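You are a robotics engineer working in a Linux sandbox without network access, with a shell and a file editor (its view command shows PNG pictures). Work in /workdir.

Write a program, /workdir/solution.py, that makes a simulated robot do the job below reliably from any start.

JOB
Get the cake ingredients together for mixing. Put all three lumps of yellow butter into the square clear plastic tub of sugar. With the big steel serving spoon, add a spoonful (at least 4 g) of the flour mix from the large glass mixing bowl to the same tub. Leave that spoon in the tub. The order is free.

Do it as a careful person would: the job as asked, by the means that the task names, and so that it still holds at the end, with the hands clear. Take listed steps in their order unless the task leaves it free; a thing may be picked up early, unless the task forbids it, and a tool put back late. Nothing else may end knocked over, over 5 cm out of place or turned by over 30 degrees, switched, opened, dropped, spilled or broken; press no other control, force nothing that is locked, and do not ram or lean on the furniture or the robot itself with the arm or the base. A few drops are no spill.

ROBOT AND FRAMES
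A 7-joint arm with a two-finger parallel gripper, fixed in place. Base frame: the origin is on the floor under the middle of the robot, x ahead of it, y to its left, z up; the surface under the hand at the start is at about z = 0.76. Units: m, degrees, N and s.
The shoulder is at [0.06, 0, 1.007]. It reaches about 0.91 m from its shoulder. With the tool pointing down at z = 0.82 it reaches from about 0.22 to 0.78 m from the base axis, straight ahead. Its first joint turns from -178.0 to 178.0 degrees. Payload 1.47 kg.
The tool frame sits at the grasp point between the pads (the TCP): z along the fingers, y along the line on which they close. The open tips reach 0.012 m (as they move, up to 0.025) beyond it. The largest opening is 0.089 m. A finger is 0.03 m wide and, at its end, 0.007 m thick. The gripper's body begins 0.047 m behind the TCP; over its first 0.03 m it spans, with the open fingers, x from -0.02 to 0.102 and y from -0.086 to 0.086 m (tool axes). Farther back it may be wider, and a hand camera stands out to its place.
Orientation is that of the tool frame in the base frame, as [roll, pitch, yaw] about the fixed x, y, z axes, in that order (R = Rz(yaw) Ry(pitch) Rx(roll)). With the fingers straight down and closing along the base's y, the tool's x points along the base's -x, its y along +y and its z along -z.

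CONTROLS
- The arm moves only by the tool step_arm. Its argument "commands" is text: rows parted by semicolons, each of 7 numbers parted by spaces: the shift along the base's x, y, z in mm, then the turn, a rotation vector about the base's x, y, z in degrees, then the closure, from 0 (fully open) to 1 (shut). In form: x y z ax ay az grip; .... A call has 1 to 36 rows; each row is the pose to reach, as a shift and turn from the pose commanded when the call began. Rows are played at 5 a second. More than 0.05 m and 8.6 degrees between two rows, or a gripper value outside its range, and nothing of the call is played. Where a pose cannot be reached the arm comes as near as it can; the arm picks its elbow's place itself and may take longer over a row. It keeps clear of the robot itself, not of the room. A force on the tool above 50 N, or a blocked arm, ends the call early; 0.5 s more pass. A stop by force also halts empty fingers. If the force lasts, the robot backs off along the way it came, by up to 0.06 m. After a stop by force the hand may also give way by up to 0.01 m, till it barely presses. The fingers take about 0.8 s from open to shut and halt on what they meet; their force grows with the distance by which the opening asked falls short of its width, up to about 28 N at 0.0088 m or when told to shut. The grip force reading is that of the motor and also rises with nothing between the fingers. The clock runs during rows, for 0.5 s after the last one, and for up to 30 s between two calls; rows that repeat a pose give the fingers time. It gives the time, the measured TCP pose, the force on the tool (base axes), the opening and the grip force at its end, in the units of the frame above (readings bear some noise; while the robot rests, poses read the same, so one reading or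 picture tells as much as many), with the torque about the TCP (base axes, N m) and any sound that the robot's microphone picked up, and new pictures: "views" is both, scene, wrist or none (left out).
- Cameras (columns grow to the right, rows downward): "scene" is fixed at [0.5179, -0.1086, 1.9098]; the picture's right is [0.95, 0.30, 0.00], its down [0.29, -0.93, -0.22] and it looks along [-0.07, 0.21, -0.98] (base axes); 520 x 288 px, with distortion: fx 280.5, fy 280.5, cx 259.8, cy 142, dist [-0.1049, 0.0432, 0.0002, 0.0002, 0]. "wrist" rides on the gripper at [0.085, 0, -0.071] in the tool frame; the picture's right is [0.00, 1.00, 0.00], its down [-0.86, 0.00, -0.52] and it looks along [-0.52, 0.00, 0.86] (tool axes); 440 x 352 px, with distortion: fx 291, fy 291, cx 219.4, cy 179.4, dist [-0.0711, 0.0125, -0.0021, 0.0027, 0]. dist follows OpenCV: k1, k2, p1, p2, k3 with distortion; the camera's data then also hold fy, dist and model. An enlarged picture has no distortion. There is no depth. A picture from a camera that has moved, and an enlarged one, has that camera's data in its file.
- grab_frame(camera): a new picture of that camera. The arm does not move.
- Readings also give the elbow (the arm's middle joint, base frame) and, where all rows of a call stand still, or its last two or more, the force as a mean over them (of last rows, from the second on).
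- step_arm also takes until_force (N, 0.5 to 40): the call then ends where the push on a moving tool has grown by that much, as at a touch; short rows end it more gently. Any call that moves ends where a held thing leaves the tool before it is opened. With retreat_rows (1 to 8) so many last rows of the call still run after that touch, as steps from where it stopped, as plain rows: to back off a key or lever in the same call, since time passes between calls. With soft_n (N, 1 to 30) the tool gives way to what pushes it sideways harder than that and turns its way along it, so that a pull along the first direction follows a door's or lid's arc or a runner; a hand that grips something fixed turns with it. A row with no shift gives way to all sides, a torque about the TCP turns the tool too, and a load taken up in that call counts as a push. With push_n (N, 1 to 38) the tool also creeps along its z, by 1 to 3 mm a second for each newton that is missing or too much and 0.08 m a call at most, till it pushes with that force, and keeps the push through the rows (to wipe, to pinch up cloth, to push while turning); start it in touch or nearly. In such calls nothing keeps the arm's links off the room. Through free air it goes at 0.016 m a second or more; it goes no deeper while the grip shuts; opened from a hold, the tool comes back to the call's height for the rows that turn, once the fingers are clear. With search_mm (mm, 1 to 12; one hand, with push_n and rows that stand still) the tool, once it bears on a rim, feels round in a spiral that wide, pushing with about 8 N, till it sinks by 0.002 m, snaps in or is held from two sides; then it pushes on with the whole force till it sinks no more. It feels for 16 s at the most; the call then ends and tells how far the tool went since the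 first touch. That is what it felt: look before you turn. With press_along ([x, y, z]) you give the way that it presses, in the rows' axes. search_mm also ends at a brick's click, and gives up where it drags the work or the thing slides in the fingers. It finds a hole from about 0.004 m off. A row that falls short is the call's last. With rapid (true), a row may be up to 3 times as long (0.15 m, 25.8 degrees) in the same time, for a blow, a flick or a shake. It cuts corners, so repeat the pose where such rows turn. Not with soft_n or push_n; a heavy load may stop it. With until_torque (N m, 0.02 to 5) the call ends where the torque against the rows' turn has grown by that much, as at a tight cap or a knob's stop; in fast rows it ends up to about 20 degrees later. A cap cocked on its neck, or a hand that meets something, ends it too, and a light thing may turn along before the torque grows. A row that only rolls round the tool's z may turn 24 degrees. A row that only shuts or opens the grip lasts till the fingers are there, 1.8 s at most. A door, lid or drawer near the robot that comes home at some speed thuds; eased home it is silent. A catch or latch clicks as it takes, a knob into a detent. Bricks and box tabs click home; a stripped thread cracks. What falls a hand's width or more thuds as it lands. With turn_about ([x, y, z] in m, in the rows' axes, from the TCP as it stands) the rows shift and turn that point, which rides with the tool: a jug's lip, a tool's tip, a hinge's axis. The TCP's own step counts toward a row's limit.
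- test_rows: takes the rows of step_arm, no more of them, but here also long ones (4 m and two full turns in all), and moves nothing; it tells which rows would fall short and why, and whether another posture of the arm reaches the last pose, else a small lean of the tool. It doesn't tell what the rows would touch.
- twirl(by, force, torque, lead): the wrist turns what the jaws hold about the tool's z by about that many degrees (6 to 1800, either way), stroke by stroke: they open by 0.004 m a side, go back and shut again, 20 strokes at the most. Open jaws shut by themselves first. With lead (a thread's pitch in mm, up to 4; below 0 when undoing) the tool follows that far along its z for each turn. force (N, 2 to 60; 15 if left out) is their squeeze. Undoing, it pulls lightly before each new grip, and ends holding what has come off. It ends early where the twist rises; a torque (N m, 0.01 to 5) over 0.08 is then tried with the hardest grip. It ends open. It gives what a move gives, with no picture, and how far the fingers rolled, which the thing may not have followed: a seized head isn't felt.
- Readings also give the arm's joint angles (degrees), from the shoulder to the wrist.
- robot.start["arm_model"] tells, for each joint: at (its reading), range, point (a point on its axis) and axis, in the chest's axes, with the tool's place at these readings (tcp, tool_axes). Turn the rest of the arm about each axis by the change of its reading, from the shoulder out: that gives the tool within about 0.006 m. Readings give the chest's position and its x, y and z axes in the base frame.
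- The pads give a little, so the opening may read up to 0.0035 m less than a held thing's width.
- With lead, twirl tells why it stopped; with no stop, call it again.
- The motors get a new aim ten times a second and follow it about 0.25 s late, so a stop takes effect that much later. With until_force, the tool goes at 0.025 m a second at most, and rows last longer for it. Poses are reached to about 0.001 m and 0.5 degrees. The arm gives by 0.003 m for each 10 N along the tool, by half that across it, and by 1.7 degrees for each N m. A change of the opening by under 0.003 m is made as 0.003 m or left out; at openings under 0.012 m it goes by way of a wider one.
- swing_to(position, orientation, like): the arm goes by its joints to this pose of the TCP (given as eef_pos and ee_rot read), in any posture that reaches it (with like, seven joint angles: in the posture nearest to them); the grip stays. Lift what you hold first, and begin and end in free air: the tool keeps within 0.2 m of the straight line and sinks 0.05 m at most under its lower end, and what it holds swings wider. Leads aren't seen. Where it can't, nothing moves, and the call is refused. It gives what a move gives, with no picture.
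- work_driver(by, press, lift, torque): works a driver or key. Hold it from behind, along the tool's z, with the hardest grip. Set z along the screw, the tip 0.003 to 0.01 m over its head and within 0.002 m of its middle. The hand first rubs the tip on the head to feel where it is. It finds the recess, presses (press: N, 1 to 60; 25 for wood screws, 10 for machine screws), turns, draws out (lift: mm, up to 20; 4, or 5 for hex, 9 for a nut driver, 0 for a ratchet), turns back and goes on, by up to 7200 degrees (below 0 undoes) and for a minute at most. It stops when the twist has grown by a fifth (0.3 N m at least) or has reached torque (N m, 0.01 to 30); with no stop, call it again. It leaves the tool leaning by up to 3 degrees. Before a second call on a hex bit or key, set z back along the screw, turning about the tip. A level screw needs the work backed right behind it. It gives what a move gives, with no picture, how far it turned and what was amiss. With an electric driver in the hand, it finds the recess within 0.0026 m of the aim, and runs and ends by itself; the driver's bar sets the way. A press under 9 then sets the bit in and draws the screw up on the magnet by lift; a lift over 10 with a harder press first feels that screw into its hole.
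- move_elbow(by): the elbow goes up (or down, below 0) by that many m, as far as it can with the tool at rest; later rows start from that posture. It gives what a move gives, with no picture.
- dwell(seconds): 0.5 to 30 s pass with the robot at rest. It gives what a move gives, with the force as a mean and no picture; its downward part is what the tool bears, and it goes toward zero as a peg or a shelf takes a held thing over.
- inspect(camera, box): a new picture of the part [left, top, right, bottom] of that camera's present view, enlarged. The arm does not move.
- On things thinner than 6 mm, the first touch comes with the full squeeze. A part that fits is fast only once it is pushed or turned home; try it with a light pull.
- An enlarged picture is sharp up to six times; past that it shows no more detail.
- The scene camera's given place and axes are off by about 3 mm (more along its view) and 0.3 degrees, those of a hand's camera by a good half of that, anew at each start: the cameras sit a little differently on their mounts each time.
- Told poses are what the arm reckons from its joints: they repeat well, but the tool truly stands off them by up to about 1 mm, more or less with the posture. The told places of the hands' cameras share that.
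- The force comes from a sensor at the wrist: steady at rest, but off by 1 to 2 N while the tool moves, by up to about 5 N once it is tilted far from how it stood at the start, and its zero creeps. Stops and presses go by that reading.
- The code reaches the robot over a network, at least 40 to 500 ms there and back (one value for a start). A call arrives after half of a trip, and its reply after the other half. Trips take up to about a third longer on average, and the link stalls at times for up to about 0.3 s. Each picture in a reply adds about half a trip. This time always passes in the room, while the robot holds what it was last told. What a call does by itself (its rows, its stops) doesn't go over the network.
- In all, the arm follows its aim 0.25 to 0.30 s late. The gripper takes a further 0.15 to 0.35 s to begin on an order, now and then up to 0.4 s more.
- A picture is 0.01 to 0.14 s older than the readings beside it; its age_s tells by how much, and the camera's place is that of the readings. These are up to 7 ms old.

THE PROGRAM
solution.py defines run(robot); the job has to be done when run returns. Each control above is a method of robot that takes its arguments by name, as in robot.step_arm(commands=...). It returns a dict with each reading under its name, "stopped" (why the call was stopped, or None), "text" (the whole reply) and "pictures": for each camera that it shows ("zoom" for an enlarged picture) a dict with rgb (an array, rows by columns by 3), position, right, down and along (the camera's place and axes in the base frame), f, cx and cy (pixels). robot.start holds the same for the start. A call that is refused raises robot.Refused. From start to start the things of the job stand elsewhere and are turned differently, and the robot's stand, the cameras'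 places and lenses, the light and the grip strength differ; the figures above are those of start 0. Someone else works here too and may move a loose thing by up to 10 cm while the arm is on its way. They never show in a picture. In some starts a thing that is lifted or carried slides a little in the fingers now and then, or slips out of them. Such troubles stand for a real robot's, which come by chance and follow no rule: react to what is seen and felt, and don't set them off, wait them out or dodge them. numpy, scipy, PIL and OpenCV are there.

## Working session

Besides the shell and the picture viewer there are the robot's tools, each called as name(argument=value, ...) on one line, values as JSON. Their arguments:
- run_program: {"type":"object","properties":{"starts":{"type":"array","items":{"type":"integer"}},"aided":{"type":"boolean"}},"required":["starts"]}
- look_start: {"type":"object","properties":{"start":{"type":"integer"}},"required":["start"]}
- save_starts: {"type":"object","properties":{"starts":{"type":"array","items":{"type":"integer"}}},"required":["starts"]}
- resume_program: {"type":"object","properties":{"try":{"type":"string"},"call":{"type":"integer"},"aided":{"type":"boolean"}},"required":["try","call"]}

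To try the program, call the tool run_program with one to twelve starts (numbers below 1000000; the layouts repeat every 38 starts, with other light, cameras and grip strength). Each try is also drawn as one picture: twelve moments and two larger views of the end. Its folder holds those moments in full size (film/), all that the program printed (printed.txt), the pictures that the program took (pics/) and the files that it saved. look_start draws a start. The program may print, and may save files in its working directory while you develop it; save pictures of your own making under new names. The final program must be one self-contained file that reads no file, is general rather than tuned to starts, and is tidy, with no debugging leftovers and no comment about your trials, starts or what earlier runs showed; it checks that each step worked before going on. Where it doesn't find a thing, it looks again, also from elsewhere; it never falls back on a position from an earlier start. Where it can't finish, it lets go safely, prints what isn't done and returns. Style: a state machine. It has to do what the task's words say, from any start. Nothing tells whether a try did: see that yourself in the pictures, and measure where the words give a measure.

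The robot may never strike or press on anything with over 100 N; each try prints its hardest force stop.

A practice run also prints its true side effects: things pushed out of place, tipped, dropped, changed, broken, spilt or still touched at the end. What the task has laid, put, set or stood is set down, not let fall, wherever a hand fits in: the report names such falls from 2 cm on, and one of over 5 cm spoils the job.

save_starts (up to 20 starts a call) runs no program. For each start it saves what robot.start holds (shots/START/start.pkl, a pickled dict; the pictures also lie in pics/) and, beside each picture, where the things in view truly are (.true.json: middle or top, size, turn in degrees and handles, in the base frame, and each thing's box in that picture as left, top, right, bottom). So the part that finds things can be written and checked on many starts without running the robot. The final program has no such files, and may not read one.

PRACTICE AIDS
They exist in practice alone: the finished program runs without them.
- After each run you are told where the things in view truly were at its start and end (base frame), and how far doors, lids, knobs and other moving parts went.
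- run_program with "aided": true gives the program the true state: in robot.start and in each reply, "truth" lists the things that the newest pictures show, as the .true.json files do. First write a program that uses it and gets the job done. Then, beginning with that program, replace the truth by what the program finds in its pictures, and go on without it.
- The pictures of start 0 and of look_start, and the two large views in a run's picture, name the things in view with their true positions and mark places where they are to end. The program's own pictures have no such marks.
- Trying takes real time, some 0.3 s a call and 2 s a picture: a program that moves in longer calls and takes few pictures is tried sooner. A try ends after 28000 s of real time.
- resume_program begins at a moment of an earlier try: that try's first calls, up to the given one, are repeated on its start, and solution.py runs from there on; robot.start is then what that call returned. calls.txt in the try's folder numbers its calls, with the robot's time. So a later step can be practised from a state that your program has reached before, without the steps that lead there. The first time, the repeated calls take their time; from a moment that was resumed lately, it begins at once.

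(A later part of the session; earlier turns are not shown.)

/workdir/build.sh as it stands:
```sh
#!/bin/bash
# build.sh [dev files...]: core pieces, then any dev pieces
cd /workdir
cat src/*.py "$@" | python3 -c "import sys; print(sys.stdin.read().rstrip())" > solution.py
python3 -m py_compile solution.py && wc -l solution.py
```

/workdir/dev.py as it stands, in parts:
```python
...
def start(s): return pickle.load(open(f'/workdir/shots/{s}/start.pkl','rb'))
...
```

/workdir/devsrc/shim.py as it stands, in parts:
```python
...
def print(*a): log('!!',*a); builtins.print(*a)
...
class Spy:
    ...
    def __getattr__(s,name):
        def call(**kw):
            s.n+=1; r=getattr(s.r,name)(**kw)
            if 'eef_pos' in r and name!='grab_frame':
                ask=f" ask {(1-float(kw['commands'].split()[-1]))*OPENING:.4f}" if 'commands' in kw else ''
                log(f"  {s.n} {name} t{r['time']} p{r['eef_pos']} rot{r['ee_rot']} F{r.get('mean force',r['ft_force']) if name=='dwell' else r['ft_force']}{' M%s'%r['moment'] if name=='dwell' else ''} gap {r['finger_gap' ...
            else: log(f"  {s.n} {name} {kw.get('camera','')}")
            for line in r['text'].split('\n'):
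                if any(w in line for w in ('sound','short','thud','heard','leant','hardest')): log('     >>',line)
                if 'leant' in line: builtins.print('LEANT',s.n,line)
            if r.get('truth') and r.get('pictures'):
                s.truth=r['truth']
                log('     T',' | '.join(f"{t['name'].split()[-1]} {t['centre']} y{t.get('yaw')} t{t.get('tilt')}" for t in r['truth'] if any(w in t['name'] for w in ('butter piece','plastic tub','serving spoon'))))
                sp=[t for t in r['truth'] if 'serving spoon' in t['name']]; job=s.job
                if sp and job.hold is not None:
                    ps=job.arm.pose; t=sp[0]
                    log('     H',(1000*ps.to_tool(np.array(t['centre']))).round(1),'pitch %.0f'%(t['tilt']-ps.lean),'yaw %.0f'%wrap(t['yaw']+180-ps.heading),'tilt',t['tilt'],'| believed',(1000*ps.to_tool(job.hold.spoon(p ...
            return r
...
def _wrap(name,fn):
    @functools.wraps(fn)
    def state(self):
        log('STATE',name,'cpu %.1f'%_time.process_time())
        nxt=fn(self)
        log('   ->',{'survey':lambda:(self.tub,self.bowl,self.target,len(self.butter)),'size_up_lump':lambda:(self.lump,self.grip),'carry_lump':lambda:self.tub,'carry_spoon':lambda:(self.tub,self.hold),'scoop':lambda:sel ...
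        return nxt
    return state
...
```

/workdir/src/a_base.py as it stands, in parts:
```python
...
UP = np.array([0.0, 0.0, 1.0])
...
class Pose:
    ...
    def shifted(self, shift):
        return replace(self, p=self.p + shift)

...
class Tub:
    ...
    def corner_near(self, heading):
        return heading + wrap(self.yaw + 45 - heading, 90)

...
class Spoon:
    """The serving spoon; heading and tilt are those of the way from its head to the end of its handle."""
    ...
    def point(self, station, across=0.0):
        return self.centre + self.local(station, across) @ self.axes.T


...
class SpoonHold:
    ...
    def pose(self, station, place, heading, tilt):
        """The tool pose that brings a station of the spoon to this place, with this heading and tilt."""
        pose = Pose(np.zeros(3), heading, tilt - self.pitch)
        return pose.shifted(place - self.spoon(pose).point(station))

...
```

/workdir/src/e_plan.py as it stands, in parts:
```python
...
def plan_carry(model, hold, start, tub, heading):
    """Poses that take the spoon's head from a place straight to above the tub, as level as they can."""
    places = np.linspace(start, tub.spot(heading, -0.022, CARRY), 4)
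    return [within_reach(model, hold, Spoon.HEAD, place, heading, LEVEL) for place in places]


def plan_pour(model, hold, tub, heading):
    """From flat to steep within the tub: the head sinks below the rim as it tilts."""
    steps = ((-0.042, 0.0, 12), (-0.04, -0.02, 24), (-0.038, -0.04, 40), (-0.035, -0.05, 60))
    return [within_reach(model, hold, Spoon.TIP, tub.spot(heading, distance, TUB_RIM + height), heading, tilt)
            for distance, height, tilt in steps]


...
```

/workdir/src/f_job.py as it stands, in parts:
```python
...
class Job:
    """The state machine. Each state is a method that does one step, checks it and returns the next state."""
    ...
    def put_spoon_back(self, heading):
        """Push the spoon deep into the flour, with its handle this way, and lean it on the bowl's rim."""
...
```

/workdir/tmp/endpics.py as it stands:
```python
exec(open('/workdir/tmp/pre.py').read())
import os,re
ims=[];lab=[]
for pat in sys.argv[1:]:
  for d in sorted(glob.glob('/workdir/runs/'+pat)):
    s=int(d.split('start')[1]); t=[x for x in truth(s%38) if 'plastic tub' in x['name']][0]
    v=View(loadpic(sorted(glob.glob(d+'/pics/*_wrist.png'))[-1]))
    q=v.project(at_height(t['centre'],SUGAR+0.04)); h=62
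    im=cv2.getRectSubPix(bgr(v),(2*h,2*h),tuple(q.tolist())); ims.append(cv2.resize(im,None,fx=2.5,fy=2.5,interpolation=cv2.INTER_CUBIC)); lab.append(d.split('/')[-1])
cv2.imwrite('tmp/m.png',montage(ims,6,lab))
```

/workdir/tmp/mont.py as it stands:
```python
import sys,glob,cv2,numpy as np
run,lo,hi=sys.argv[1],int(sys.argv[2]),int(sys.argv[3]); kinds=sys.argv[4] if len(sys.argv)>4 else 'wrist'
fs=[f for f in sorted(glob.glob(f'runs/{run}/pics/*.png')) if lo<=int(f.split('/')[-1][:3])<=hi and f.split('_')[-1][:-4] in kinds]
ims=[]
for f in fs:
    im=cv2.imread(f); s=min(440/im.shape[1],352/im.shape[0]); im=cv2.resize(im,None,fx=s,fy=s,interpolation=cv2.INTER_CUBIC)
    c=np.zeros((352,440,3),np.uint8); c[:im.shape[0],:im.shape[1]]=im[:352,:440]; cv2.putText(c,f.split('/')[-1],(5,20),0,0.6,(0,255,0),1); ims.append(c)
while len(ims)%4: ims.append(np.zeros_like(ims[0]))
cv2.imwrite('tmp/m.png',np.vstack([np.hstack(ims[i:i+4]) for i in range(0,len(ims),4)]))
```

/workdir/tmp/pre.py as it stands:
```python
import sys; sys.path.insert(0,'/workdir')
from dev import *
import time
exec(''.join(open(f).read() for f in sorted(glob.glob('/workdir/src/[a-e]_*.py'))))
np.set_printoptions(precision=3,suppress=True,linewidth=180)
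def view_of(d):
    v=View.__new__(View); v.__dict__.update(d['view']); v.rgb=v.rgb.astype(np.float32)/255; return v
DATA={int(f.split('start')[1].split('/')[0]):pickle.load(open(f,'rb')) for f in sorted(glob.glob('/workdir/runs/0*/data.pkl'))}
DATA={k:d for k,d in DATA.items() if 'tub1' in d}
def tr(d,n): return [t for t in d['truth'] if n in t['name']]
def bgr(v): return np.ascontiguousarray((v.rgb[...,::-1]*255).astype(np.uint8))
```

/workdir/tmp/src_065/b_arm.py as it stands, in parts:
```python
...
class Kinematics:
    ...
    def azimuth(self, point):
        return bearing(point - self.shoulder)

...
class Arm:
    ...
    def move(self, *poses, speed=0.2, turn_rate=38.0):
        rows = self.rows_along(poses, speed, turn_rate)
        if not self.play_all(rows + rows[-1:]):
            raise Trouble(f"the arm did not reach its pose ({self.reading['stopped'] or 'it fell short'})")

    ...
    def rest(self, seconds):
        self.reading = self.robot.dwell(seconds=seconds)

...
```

```bash
cd /workdir; python tmp/endpics.py '068*'; cut -c1-260 runs/068_start5/log.txt | grep -v "grab_frame\|inspect"; grep -h "STATE\|->" runs/068_start31/log.txt | cut -c1-200
```

```text
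STATE survey cpu 1.0
  1 step_arm t4.5 p[0.2565, -0.3703, 1.1] rot[-179.9, -9.9, -61.9] F[0.5, -0.1, -0.2] gap 0.0887 sq 0.1 ask 0.0888 q[-31, -22, -25, 117, -10, 73, 9] 
  2 swing_to t5.9 p[0.2569, -0.3715, 1.0999] rot[-179.9, -9.9, -62.0] F[0.0, 0.2, -0.3] gap 0.0887 sq 0.0 q[-60, -19, -2, 117, 0, 72, 0] 
   -> (Tub(centre=array([0.534, 0.196, 0.902]), yaw=np.float64(-44.6450642545297)), array([ 0.706, -0.02 ,  0.866]), None, 0)
STATE size_up_spoon cpu 7.2
  6 step_arm t17.1 p[0.716, -0.02, 1.1038] rot[179.9, -20.2, -1.9] F[0.2, 0.1, -0.1] gap 0.0887 sq 0.1 ask 0.0888 q[-22, 22, 27, 74, -12, 65, 7] 
  7 swing_to t18.6 p[0.7158, -0.0208, 1.104] rot[-180.0, -20.0, -1.9] F[0.2, 0.1, 0.0] gap 0.0887 sq 0.1 q[-2, 21, 0, 74, 0, 65, 0] 
  9 step_arm t26.0 p[0.7907, -0.0415, 1.064] rot[179.9, -19.9, -2.9] F[0.0, 0.0, -0.3] gap 0.0887 sq 0.0 ask 0.0888 q[-3, 42, 0, 48, 0, 70, 0] 
  11 step_arm t28.1 p[0.7948, 0.0381, 1.0644] rot[-180.0, -20.0, 3.0] F[0.1, -0.3, 0.0] gap 0.0887 sq 0.2 ask 0.0888 q[2, 44, 1, 45, -1, 72, 0] 
   -> (array([ 0.706, -0.017,  0.866]), Spoon(centre=array([ 0.75 , -0.009,  0.837]), heading=np.float64(5.965348368711012), tilt=np.float64(28.869495303574215)))
STATE grip_spoon cpu 19.1
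  13 step_arm t37.3 p[0.723, -0.0117, 0.8945] rot[-179.9, -22.8, 5.8] F[0.2, 0.0, 0.0] gap 0.0303 sq 0.0 ask 0.0300 q[-4, 27, 3, 101, 4, 29, -10] 
  14 step_arm t40.2 p[0.742, -0.0097, 0.8486] rot[-179.9, -22.8, 5.8] F[0.0, 0.0, 0.0] gap 0.0303 sq 0.0 ask 0.0300 q[-4, 35, 3, 97, 3, 26, -10] 
  15 step_arm t41.4 p[0.7424, -0.0099, 0.8488] rot[180.0, -22.8, 6.0] F[0.3, -0.9, 0.1] gap 0.0088 sq 27.9 ask 0.0000 q[-4, 35, 3, 97, 3, 26, -10] 
   -> SpoonHold(pitch=np.float64(6.0), station=np.float64(0.016))
STATE scoop cpu 19.2
  16 step_arm t44.7 p[0.7338, -0.0103, 0.888] rot[179.9, 1.2, 6.0] F[0.3, -0.1, -1.2] gap 0.0075 sq 27.9 ask 0.0000 q[-1, 48, 0, 59, 0, 74, -7] 
   -> SpoonHold(pitch=np.float64(6.0), station=np.float64(0.016))
STATE refill cpu 19.5
  18 step_arm t52.6 p[0.7187, -0.1003, 0.9489] rot[-179.9, -46.0, -81.5] F[-0.2, 0.6, -0.6] gap 0.0071 sq 27.4 ask 0.0000 q[26, 41, -31, 79, -30, 62, 97] 
  19 step_arm t54.8 p[0.7156, -0.084, 0.9132] rot[-180.0, -46.1, -81.4] F[0.2, 0.1, -0.5] gap 0.0 sq 20.3 ask 0.0000 q[27, 43, -31, 81, -30, 60, 101] stopped in row 7: the held thing left the tool
!! refill: the held thing slipped
STATE recover cpu 19.5
  20 dwell t56.4 p[0.7158, -0.0841, 0.9136] rot[-179.9, -46.0, -81.5] F[0.16, -0.01, -0.19] M[-0.02, -0.01, 0.01] gap 0.0 sq 20.5 q[27, 43, -31, 81, -30, 60, 101] 
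  21 step_arm t57.7 p[0.7158, -0.0841, 0.9136] rot[-179.9, -46.0, -81.5] F[0.1, 0.1, -0.2] gap 0.0299 sq 0.0 ask 0.0300 q[27, 43, -31, 81, -30, 60, 101] 
  22 step_arm t60.0 p[0.7156, -0.084, 0.9834] rot[-179.9, -46.0, -81.5] F[0.2, 0.1, -0.4] gap 0.0299 sq 0.1 ask 0.0300 q[28, 39, -31, 76, -29, 67, 96] 
   -> 
STATE survey cpu 19.6
  23 step_arm t64.5 p[0.2575, -0.3704, 1.1002] rot[-179.9, -10.1, -62.2] F[0.3, 0.0, -0.1] gap 0.0299 sq 0.1 ask 0.0300 q[3, -34, -48, 116, -28, 79, 24] 
  24 swing_to t66.6 p[0.2572, -0.3711, 1.1] rot[179.9, -10.1, -61.9] F[0.4, 0.1, 0.0] gap 0.0299 sq 0.1 q[-60, -19, -1, 117, -1, 72, 0] 
   -> (Tub(centre=array([0.534, 0.197, 0.902]), yaw=np.float64(-44.632556169479926)), array([ 0.706, -0.017,  0.866]), None, 0)
STATE size_up_spoon cpu 21.1
  27 step_arm t73.0 p[0.7152, -0.0178, 1.104] rot[-179.7, -19.9, -1.8] F[0.3, -0.2, 0.0] gap 0.0887 sq 0.1 ask 0.0888 q[-22, 22, 28, 74, -12, 66, 7] 
  28 swing_to t74.5 p[0.7159, -0.0175, 1.1044] rot[180.0, -19.9, -1.6] F[0.2, 0.1, -0.1] gap 0.0887 sq 0.1 q[-2, 21, 0, 74, 0, 65, 0] 
  30 step_arm t80.5 p[0.6555, -0.137, 1.0994] rot[180.0, -20.0, -12.8] F[0.3, 0.0, 0.0] gap 0.0887 sq 0.1 ask 0.0888 q[-9, 10, -5, 89, 1, 60, -1] 
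  32 step_arm t82.8 p[0.7322, -0.1603, 1.0998] rot[179.9, -19.9, -13.3] F[0.0, 0.1, -0.2] gap 0.0887 sq 0.0 ask 0.0888 q[-10, 30, -5, 61, 3, 69, -1] 
   -> (array([ 0.706, -0.017,  0.866]), Spoon(centre=array([ 0.708, -0.127,  0.872]), heading=np.float64(247.4531520180627), tilt=np.float64(51.31240174455204)))
STATE grip_spoon cpu 30.5
!! grip_spoon: no way was found to grip the spoon
STATE recover cpu 31.7
  34 dwell t91.1 p[0.7321, -0.1602, 1.0996] rot[179.9, -19.9, -13.3] F[0.08, 0.16, -0.15] M[-0.02, 0.0, -0.04] gap 0.0887 sq 0.0 q[-10, 30, -5, 61, 3, 69, -1] 
  35 step_arm t92.0 p[0.7321, -0.1602, 1.0996] rot[179.9, -19.9, -13.3] F[0.0, 0.1, -0.1] gap 0.0887 sq 0.2 ask 0.0888 q[-10, 30, -5, 61, 3, 69, -1] 
   -> 
STATE survey cpu 31.8
  36 step_arm t96.1 p[0.2568, -0.3711, 1.0997] rot[179.9, -10.1, -62.0] F[0.1, 0.1, 0.0] gap 0.0887 sq 0.1 ask 0.0888 q[-34, -22, -23, 117, -10, 73, 8] 
  37 swing_to t97.5 p[0.2572, -0.3706, 1.0998] rot[179.9, -10.1, -62.0] F[0.1, 0.1, 0.1] gap 0.0887 sq 0.1 q[-60, -20, -1, 118, -1, 72, 1] 
   -> (Tub(centre=array([0.534, 0.196, 0.902]), yaw=np.float64(-44.617381853223776)), array([ 0.706, -0.017,  0.866]), None, 0)
STATE size_up_spoon cpu 33.1
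  40 step_arm t103.7 p[0.7157, -0.0171, 1.1036] rot[-180.0, -19.6, -1.4] F[0.0, 0.0, 0.1] gap 0.0887 sq 0.1 ask 0.0888 q[-22, 23, 28, 74, -12, 66, 6] 
  41 swing_to t105.1 p[0.7157, -0.0168, 1.104] rot[180.0, -19.9, -1.4] F[0.3, -0.1, -0.1] gap 0.0887 sq 0.2 q[-2, 21, 0, 74, 0, 65, 0] 
  43 step_arm t111.3 p[0.6538, -0.1383, 1.1003] rot[180.0, -20.1, -13.1] F[-0.2, 0.2, -0.1] gap 0.0887 sq 0.1 ask 0.0888 q[-8, 10, -5, 89, 1, 60, -1] 
  45 step_arm t113.4 p[0.7313, -0.1582, 1.1003] rot[180.0, -20.1, -13.1] F[-0.2, 0.0, -0.2] gap 0.0887 sq 0.2 ask 0.0888 q[-10, 29, -5, 62, 3, 69, -2] 
   -> (array([ 0.706, -0.017,  0.866]), Spoon(centre=array([ 0.699, -0.126,  0.87 ]), heading=np.float64(254.60071530218084), tilt=np.float64(52.43093076710841)))
STATE grip_spoon cpu 41.8
  47 step_arm t122.9 p[0.7083, -0.0927, 0.9262] rot[-179.9, -46.6, -105.6] F[0.0, -0.2, -0.1] gap 0.0296 sq 0.0 ask 0.0300 q[17, 60, -26, 46, -22, 92, 108] 
  48 step_arm t125.8 p[0.6985, -0.1282, 0.8926] rot[-179.8, -46.6, -105.6] F[-0.1, 0.2, -0.1] gap 0.0296 sq 0.0 ask 0.0300 q[17, 56, -26, 58, -24, 83, 110] 
  49 step_arm t127.7 p[0.6985, -0.1281, 0.8926] rot[-179.8, -46.6, -105.6] F[-0.1, 0.1, -0.2] gap 0.0095 sq 28.0 ask 0.0000 q[17, 56, -26, 58, -24, 83, 110] 
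   -> SpoonHold(pitch=np.float64(6.0), station=np.float64(0.036000000000000004))
STATE refill cpu 41.9
  50 step_arm t135.6 p[0.8023, -0.0359, 0.9633] rot[-179.7, -45.9, -11.8] F[-0.1, 0.1, -0.6] gap 0.0095 sq 27.9 ask 0.0000 q[6, 31, -10, 96, -15, 8, 25] 
  51 step_arm t136.5 p[0.8023, -0.0362, 0.9632] rot[-179.8, -45.8, -11.8] F[0.0, 0.1, -0.6] gap 0.0095 sq 28.2 ask 0.0000 q[6, 31, -10, 96, -15, 8, 25] 
  52 step_arm t140.4 p[0.7705, -0.0302, 0.8937] rot[-179.9, -46.2, -11.6] F[0.1, -0.1, 0.6] gap 0.0092 sq 27.9 ask 0.0000 q[14, 34, -20, 107, -17, -5, 31] 
  53 step_arm t142.7 p[0.7596, -0.0282, 0.8624] rot[-179.8, -28.2, -11.7] F[0.1, -0.2, 0.5] gap 0.0092 sq 27.4 ask 0.0000 q[-2, 35, 0, 96, -13, 21, 20] 
  54 step_arm t143.9 p[0.7595, -0.028, 0.8621] rot[-179.8, -28.2, -11.7] F[-0.2, 0.1, -0.1] gap 0.0296 sq 0.0 ask 0.0300 q[-2, 35, 0, 97, -13, 21, 20] 
  55 step_arm t146.2 p[0.7458, -0.0249, 0.9091] rot[-179.7, -28.2, -11.7] F[-0.1, -0.2, -0.2] gap 0.0296 sq 0.0 ask 0.0300 q[-3, 28, 1, 99, -12, 25, 20] 
  56 step_arm t148.7 p[0.7458, -0.0252, 0.999] rot[-179.8, -28.2, -11.7] F[0.0, -0.2, -0.1] gap 0.0296 sq 0.0 ask 0.0300 q[-3, 23, 3, 92, -10, 37, 17] 
   -> 
STATE size_up_spoon cpu 42.1
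  57 step_arm t150.7 p[0.7146, -0.0174, 1.1041] rot[-179.8, -20.2, -1.5] F[-0.1, 0.1, -0.1] gap 0.0887 sq 0.1 ask 0.0888 q[-6, 20, 6, 75, -2, 64, 1] 
  59 step_arm t156.4 p[0.7597, -0.0666, 1.1452] rot[-179.8, -20.2, -5.5] F[-0.1, 0.2, 0.2] gap 0.0887 sq 0.1 ask 0.0888 q[-7, 41, 4, 35, -3, 84, 1] 
  61 step_arm t158.7 p[0.7565, 0.0081, 1.1453] rot[-180.0, -20.0, 0.6] F[0.2, -0.2, 0.0] gap 0.0887 sq 0.1 ask 0.0888 q[-2, 38, 6, 41, -4, 82, 1] 
   -> (array([ 0.706, -0.017,  0.866]), Spoon(centre=array([ 0.759, -0.026,  0.841]), heading=np.float64(349.1135448421056), tilt=np.float64(28.160795330491514)))
STATE grip_spoon cpu 51.5
  63 step_arm t166.7 p[0.7319, -0.0207, 0.8988] rot[179.9, -22.4, -10.8] F[0.0, 0.2, 0.1] gap 0.0296 sq 0.1 ask 0.0300 q[-2, 29, 1, 97, -8, 32, 16] 
  64 step_arm t169.6 p[0.751, -0.0242, 0.8528] rot[179.9, -22.5, -10.8] F[0.0, 0.1, -0.1] gap 0.0296 sq 0.0 ask 0.0300 q[-2, 36, 0, 94, -8, 28, 16] 
  65 step_arm t171.1 p[0.7508, -0.0243, 0.8526] rot[179.9, -22.5, -10.8] F[-0.1, 0.0, 0.0] gap 0.0092 sq 27.5 ask 0.0000 q[-2, 36, 0, 94, -8, 28, 16] 
   -> SpoonHold(pitch=np.float64(6.0), station=np.float64(0.016))
STATE scoop cpu 51.6
  66 step_arm t174.3 p[0.7416, -0.022, 0.8881] rot[179.9, 1.0, -11.0] F[0.1, 0.1, -0.7] gap 0.0092 sq 27.3 ask 0.0000 q[-4, 50, 4, 55, -3, 76, 10] 
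   -> SpoonHold(pitch=np.float64(25.5), station=0.016)
STATE level_spoon cpu 51.7
  68 step_arm t180.2 p[0.6817, -0.0607, 0.9803] rot[179.8, 23.6, -89.7] F[-0.1, -0.1, -0.6] gap 0.0092 sq 27.7 ask 0.0000 q[-12, 37, -4, 65, 25, 85, 71] 
   -> SpoonHold(pitch=np.float64(24.5), station=0.016)
STATE carry_spoon cpu 52.2
  70 step_arm t184.4 p[0.5342, 0.1301, 0.9798] rot[180.0, 22.4, -89.7] F[-0.1, -0.1, -0.5] gap 0.0088 sq 27.5 ask 0.0000 q[4, 2, 3, 115, 25, 63, 84] 
   -> (Tub(centre=array([0.532, 0.199, 0.902]), yaw=np.float64(44.24954749885151)), SpoonHold(pitch=np.float64(24.5), station=0.016))
STATE pour cpu 52.8
  72 step_arm t190.4 p[0.5314, 0.1867, 0.9687] rot[-179.7, -35.6, -91.0] F[0.0, 0.1, -0.9] gap 0.0088 sq 27.5 ask 0.0000 q[27, 23, 10, 90, -31, 92, 134] 
  73 dwell t192.0 p[0.5314, 0.1866, 0.9687] rot[-179.7, -35.6, -91.0] F[-0.08, 0.07, -0.86] M[-0.04, -0.03, 0.03] gap 0.0088 sq 28.2 q[27, 23, 10, 90, -31, 92, 134] 
   -> True
STATE leave_spoon cpu 53.0
  75 step_arm t194.9 p[0.531, 0.177, 0.9434] rot[-179.9, -21.5, -90.9] F[0.0, -0.1, -0.9] gap 0.0088 sq 27.9 ask 0.0000 q[20, 16, 10, 102, -22, 76, 128] 
  76 step_arm t198.4 p[0.5313, 0.1773, 0.878] rot[-179.9, -21.4, -90.9] F[0.2, -0.1, 0.0] gap 0.0088 sq 27.8 ask 0.0000 q[18, 20, 12, 106, -25, 67, 132] 
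  77 step_arm t199.6 p[0.5312, 0.1773, 0.8779] rot[-179.9, -21.4, -90.9] F[0.1, 0.0, -0.2] gap 0.0088 sq 27.9 ask 0.0000 q[18, 20, 12, 106, -25, 67, 132] 
  78 step_arm t200.9 p[0.5312, 0.1774, 0.8779] rot[-179.9, -21.4, -90.9] F[0.1, 0.0, -0.1] gap 0.0299 sq 0.0 ask 0.0300 q[18, 20, 12, 106, -25, 67, 132] 
  79 step_arm t203.2 p[0.5307, 0.1876, 0.9262] rot[-179.9, -21.4, -90.9] F[-0.1, -0.2, -0.4] gap 0.0299 sq 0.0 ask 0.0300 q[19, 18, 13, 102, -23, 74, 131] 
  80 step_arm t205.7 p[0.531, 0.1882, 1.016] rot[-179.9, -21.4, -90.9] F[0.0, 0.0, -0.4] gap 0.0299 sq 0.1 ask 0.0300 q[19, 14, 13, 91, -21, 87, 126] 
   -> 
STATE check cpu 53.5
  81 step_arm t210.3 p[0.5362, 0.201, 1.1203] rot[-179.8, -20.3, 22.7] F[-0.3, -0.2, -0.1] gap 0.0887 sq 0.1 ask 0.0888 q[17, -8, 5, 108, 1, 60, -1] 
   -> 
!! Done: the butter, a spoonful of flour and the spoon are in the tub.
STATE survey cpu 1.3
   -> (Tub(centre=array([0.351, 0.616, 0.902]), yaw=np.float64(-28.914365654677567)), array([0.515, 0.493, 0.866]), None, 0)
STATE size_up_spoon cpu 7.5
   -> (array([0.507, 0.485, 0.866]), Spoon(centre=array([0.536, 0.523, 0.838]), heading=np.float64(51.832665229200195), tilt=np.float64(30.2079070538023)))
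STATE grip_spoon cpu 18.6
   -> SpoonHold(pitch=np.float64(6.0), station=np.float64(0.016))
STATE scoop cpu 18.7
   -> SpoonHold(pitch=np.float64(12.0), station=0.016)
STATE level_spoon cpu 19.0
   -> SpoonHold(pitch=np.float64(12.0), station=0.016)
STATE refill cpu 20.4
   -> 
STATE size_up_spoon cpu 20.5
   -> (array([0.508, 0.485, 0.866]), Spoon(centre=array([0.549, 0.457, 0.838]), heading=np.float64(328.23515269672873), tilt=np.float64(30.88889440916985)))
STATE grip_spoon cpu 29.8
   -> SpoonHold(pitch=np.float64(6.0), station=np.float64(0.016))
STATE scoop cpu 29.9
   -> SpoonHold(pitch=np.float64(5.0), station=0.016)
STATE level_spoon cpu 30.2
   -> SpoonHold(pitch=np.float64(7.0), station=0.016)
STATE carry_spoon cpu 31.0
   -> (Tub(centre=array([0.346, 0.61 , 0.902]), yaw=np.float64(-28.985111046131536)), SpoonHold(pitch=np.float64(7.0), station=0.016))
STATE pour cpu 31.8
   -> True
STATE leave_spoon cpu 32.3
   -> 
STATE check cpu 32.9
   -> 
```

View /workdir/tmp/m.png

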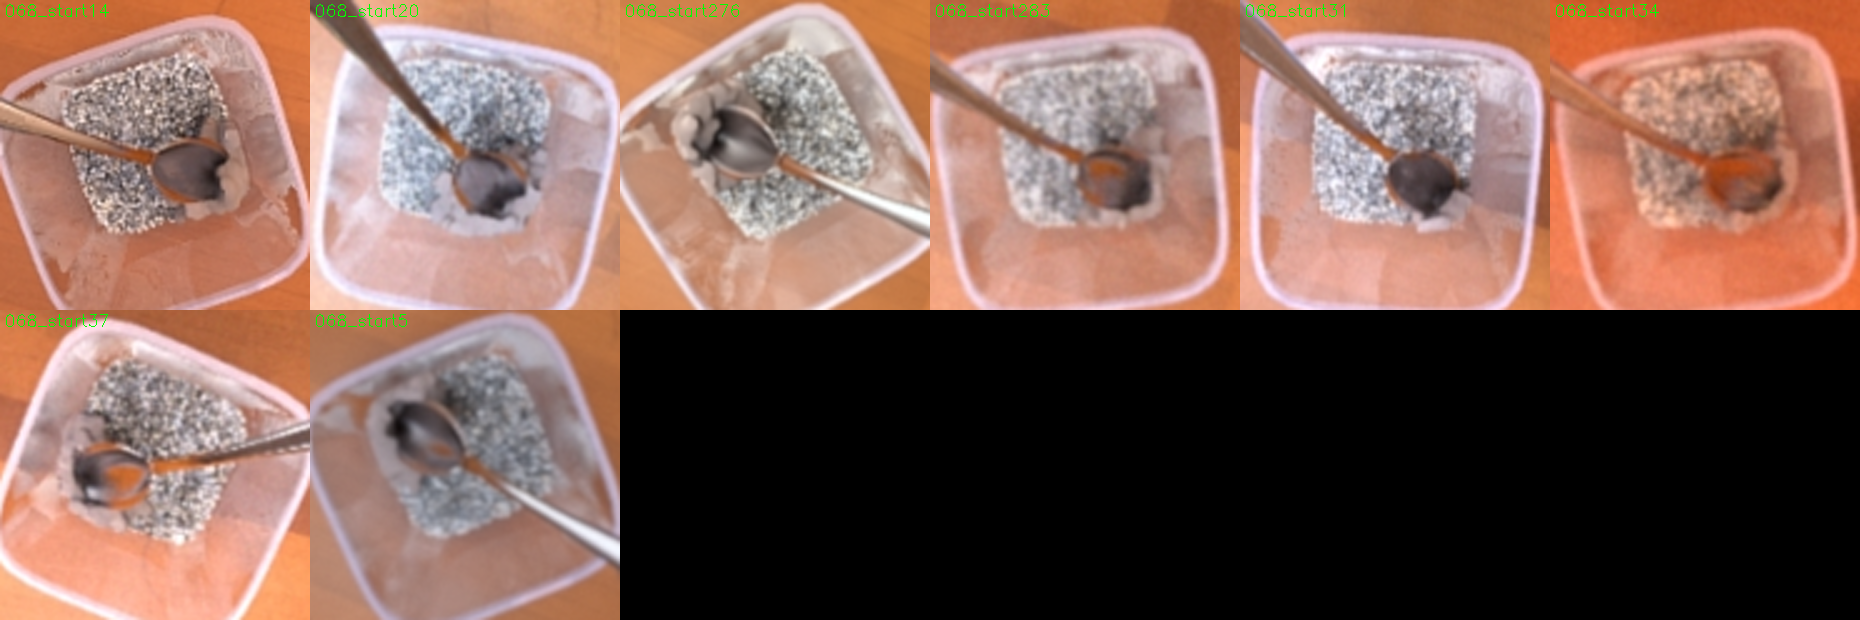

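```bash
cd /workdir; ls runs/068_start31/pics | grep png | tr '\n' ' '; python tmp/mont.py 068_start31 0 100 wrist; cp tmp/m.png tmp/m1.png; python tmp/mont.py 068_start5 0 70 wrist; cp tmp/m.png tmp/m2.png
```

```text
000_scene.png 000_wrist.png 003_scene.png 004_zoom.png 005_zoom.png 008_wrist.png 011_wrist.png 013_wrist.png 020_wrist.png 031_wrist.png 034_wrist.png 036_wrist.png 043_wrist.png 046_wrist.png 048_wrist.png 052_wrist.png 062_wrist.png 
```

View /workdir/tmp/m1.png

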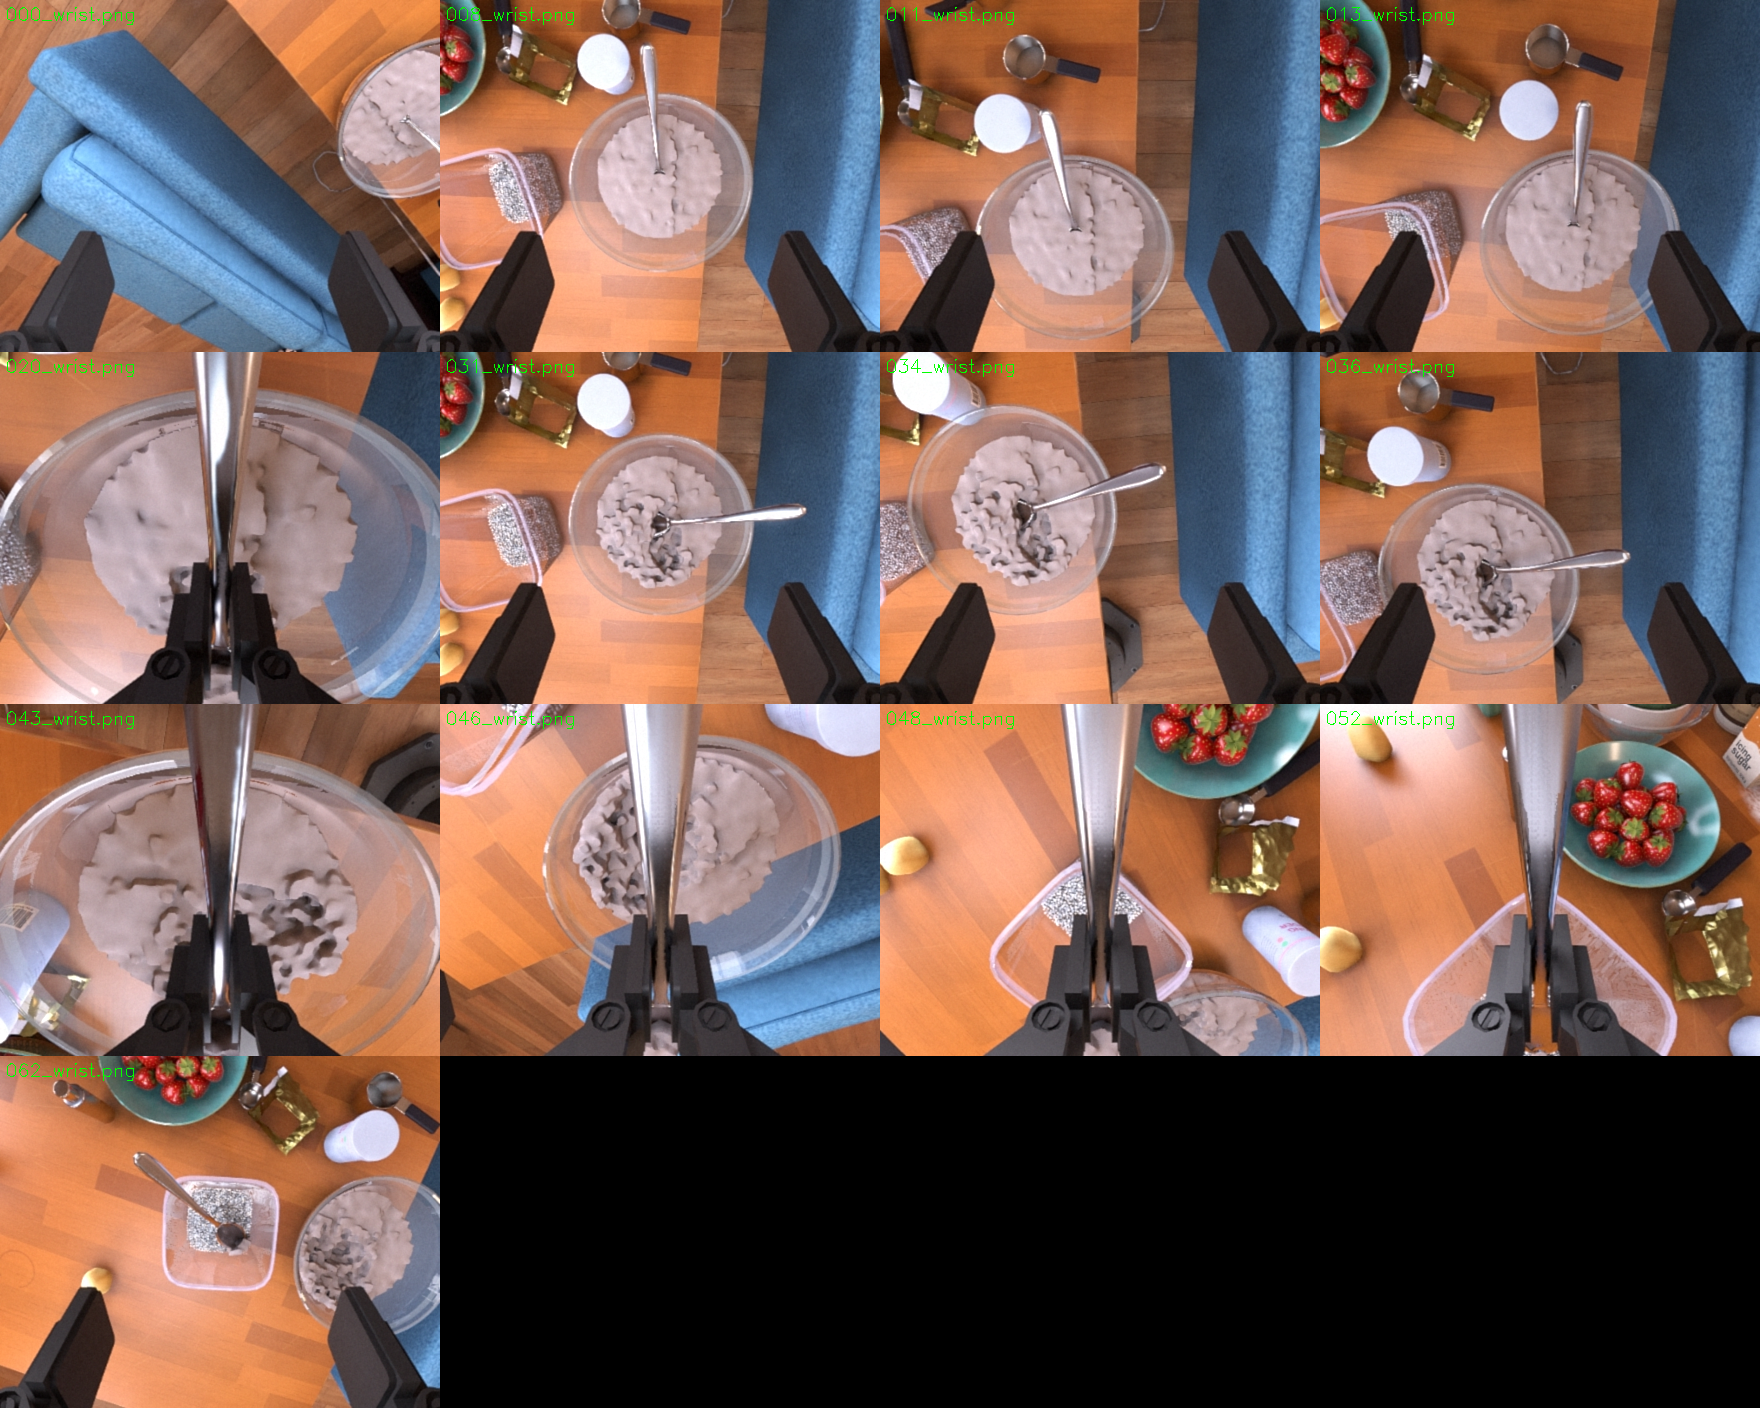

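View /workdir/tmp/m2.png

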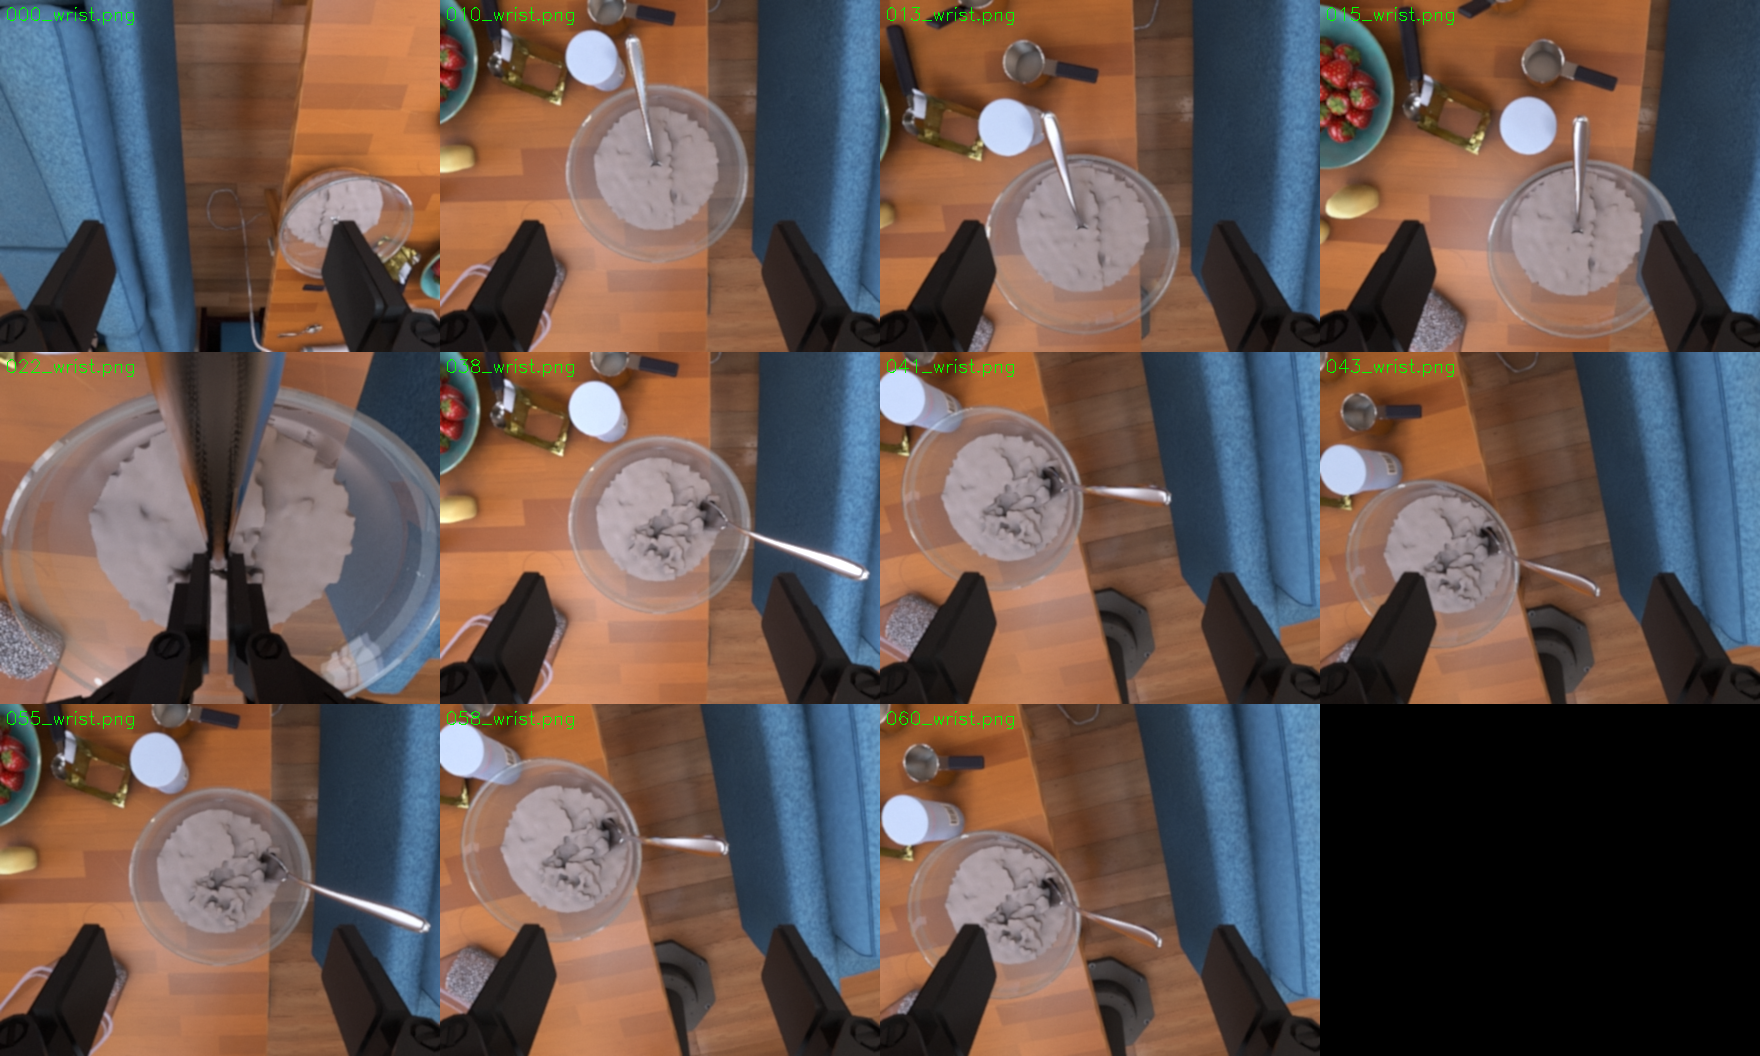

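```bash
cd /workdir; grep -l -i "weigh\|grams" runs/*/printed.txt 2>/dev/null | head -40; grep -h -i "weigh\|gram" runs/*/printed.txt runs/*/log.txt 2>/dev/null | head -40; ls tmp/*.py | tr '\n' ' '
```

```text
tmp/b1.py tmp/c1.py tmp/col.py tmp/col2.py tmp/dropset.py tmp/e1.py tmp/e2.py tmp/e3.py tmp/e30.py tmp/e31.py tmp/e4.py tmp/e5.py tmp/e_plan_old.py tmp/ed.py tmp/endpics.py tmp/evalset.py tmp/evalview.py tmp/final_041.py tmp/final_059.py tmp/final_061.py tmp/final_065.py tmp/grips.py tmp/h1.py tmp/h2.py tmp/h3.py tmp/holdset.py tmp/lumppics.py tmp/mkset.py tmp/mont.py tmp/near.py tmp/plan_test.py tmp/pre.py tmp/r1.py tmp/show.py tmp/sil.py tmp/sp.py tmp/st.py tmp/st2.py tmp/st3.py tmp/st4.py tmp/t10.py tmp/t11.py tmp/t12.py tmp/t13.py tmp/t14.py tmp/t15.py tmp/t153.py tmp/t155.py tmp/t157.py tmp/t16.py tmp/t17.py tmp/t18.py tmp/t19.py tmp/t2.py tmp/t3.py tmp/t30.py tmp/t31.py tmp/t32.py tmp/t33.py tmp/t34.py tmp/t35.py tmp/t36.py tmp/t37.py tmp/t38.py tmp/t39.py tmp/t4.py tmp/t5.py tmp/t6.py tmp/t7.py tmp/t8.py tmp/t9.py tmp/t_200.py tmp/t_234.py tmp/t_234b.py tmp/t_arc.py tmp/t_bag.py tmp/t_bias.py tmp/t_bias2.py tmp/t_bias3.py tmp/t_bowl.py tmp/t_cov.py tmp/t_cram.py tmp/t_crops.py tmp/t_d1.py tmp/t_d2.py tmp/t_d3.py tmp/t_entry.py tmp/t_err.py tmp/t_flip.py tmp/t_head.py tmp/t_heap.py tmp/t_heap2.py tmp/t_hollow.py tmp/t_hollow2.py tmp/t_load.py tmp/t_load2.py tmp/t_lumps.py tmp/t_past.py tmp/t_plans.py tmp/t_reach.py tmp/t_rel.py tmp/t_rel2.py tmp/t_rel3.py tmp/t_rel4.py tmp/t_rel5.py tmp/t_retry.py tmp/t_ring.py tmp/t_shade.py tmp/t_shade2.py tmp/t_slips.py tmp/t_sq.py tmp/t_sq2.py tmp/t_views.py tmp/t_wall.py tmp/t_wb.py tmp/t_wrist.py tmp/tub.py tmp/vis.py tmp/ystat.py 
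```

```bash
cd /workdir; cat > devsrc/weigh2.py <<'E'

_fl=find_load; _left=[0]
def find_load(*a,**k):
    if _left[0]>0: _left[0]-=1; return None
    return _fl(*a,**k)
def SETUP(job):
    job.lumps_in=3
    _left[0]=int(1e4*job.robot.start['pictures']['scene']['rgb'].mean())%3
    builtins.print('forced refills',_left[0])
def _weigh(job,pose):
    job.arm.move(pose.shifted(0.004*UP),pose,speed=0.04,turn_rate=25); job.arm.rest(0.5)
    out=[]
    for k in range(3):
        r=job.robot.dwell(seconds=2.0); out.append(r['mean force'][2] if 'mean force' in r else r['ft_force'][2])
    return out
def _pour(self):
    spoon=self.hold.spoon(self.arm.pose); heading=self.tub.corner_near(spoon.heading)
    above=plan_carry(self.model,self.hold,spoon.point(Spoon.HEAD),self.tub,heading)[-1]
    tipping=plan_pour(self.model,self.hold,self.tub,heading)
    a=_weigh(self,above)
    self.arm.move(above,*tipping,speed=0.04,turn_rate=18); self.arm.rest(0.7)
    self.arm.move(*tipping[::-1],above,speed=0.08,turn_rate=35)
    b=_weigh(self,above)
    self.arm.move(above,*tipping,speed=0.04,turn_rate=18); self.arm.rest(0.7)
    self.arm.move(*tipping[::-1],above,speed=0.08,turn_rate=35)
    c=_weigh(self,above)
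    builtins.print('WEIGH',a,b,c,'grams %.0f control %.0f'%((np.mean(b)-np.mean(a))*102,(np.mean(c)-np.mean(b))*102),'refills',self.refills,'pitch',self.hold.pitch)
    self.put_spoon_back(self.model.azimuth(self.bowl)) if False else None
    self.arm.move(*tipping,speed=0.04,turn_rate=18); self.flour_in=True
    return self.leave_spoon
Job.pour=_wrap('pour',_pour)
E
./build.sh devsrc/shim.py devsrc/weigh2.py
```

```text
1798 solution.py
```

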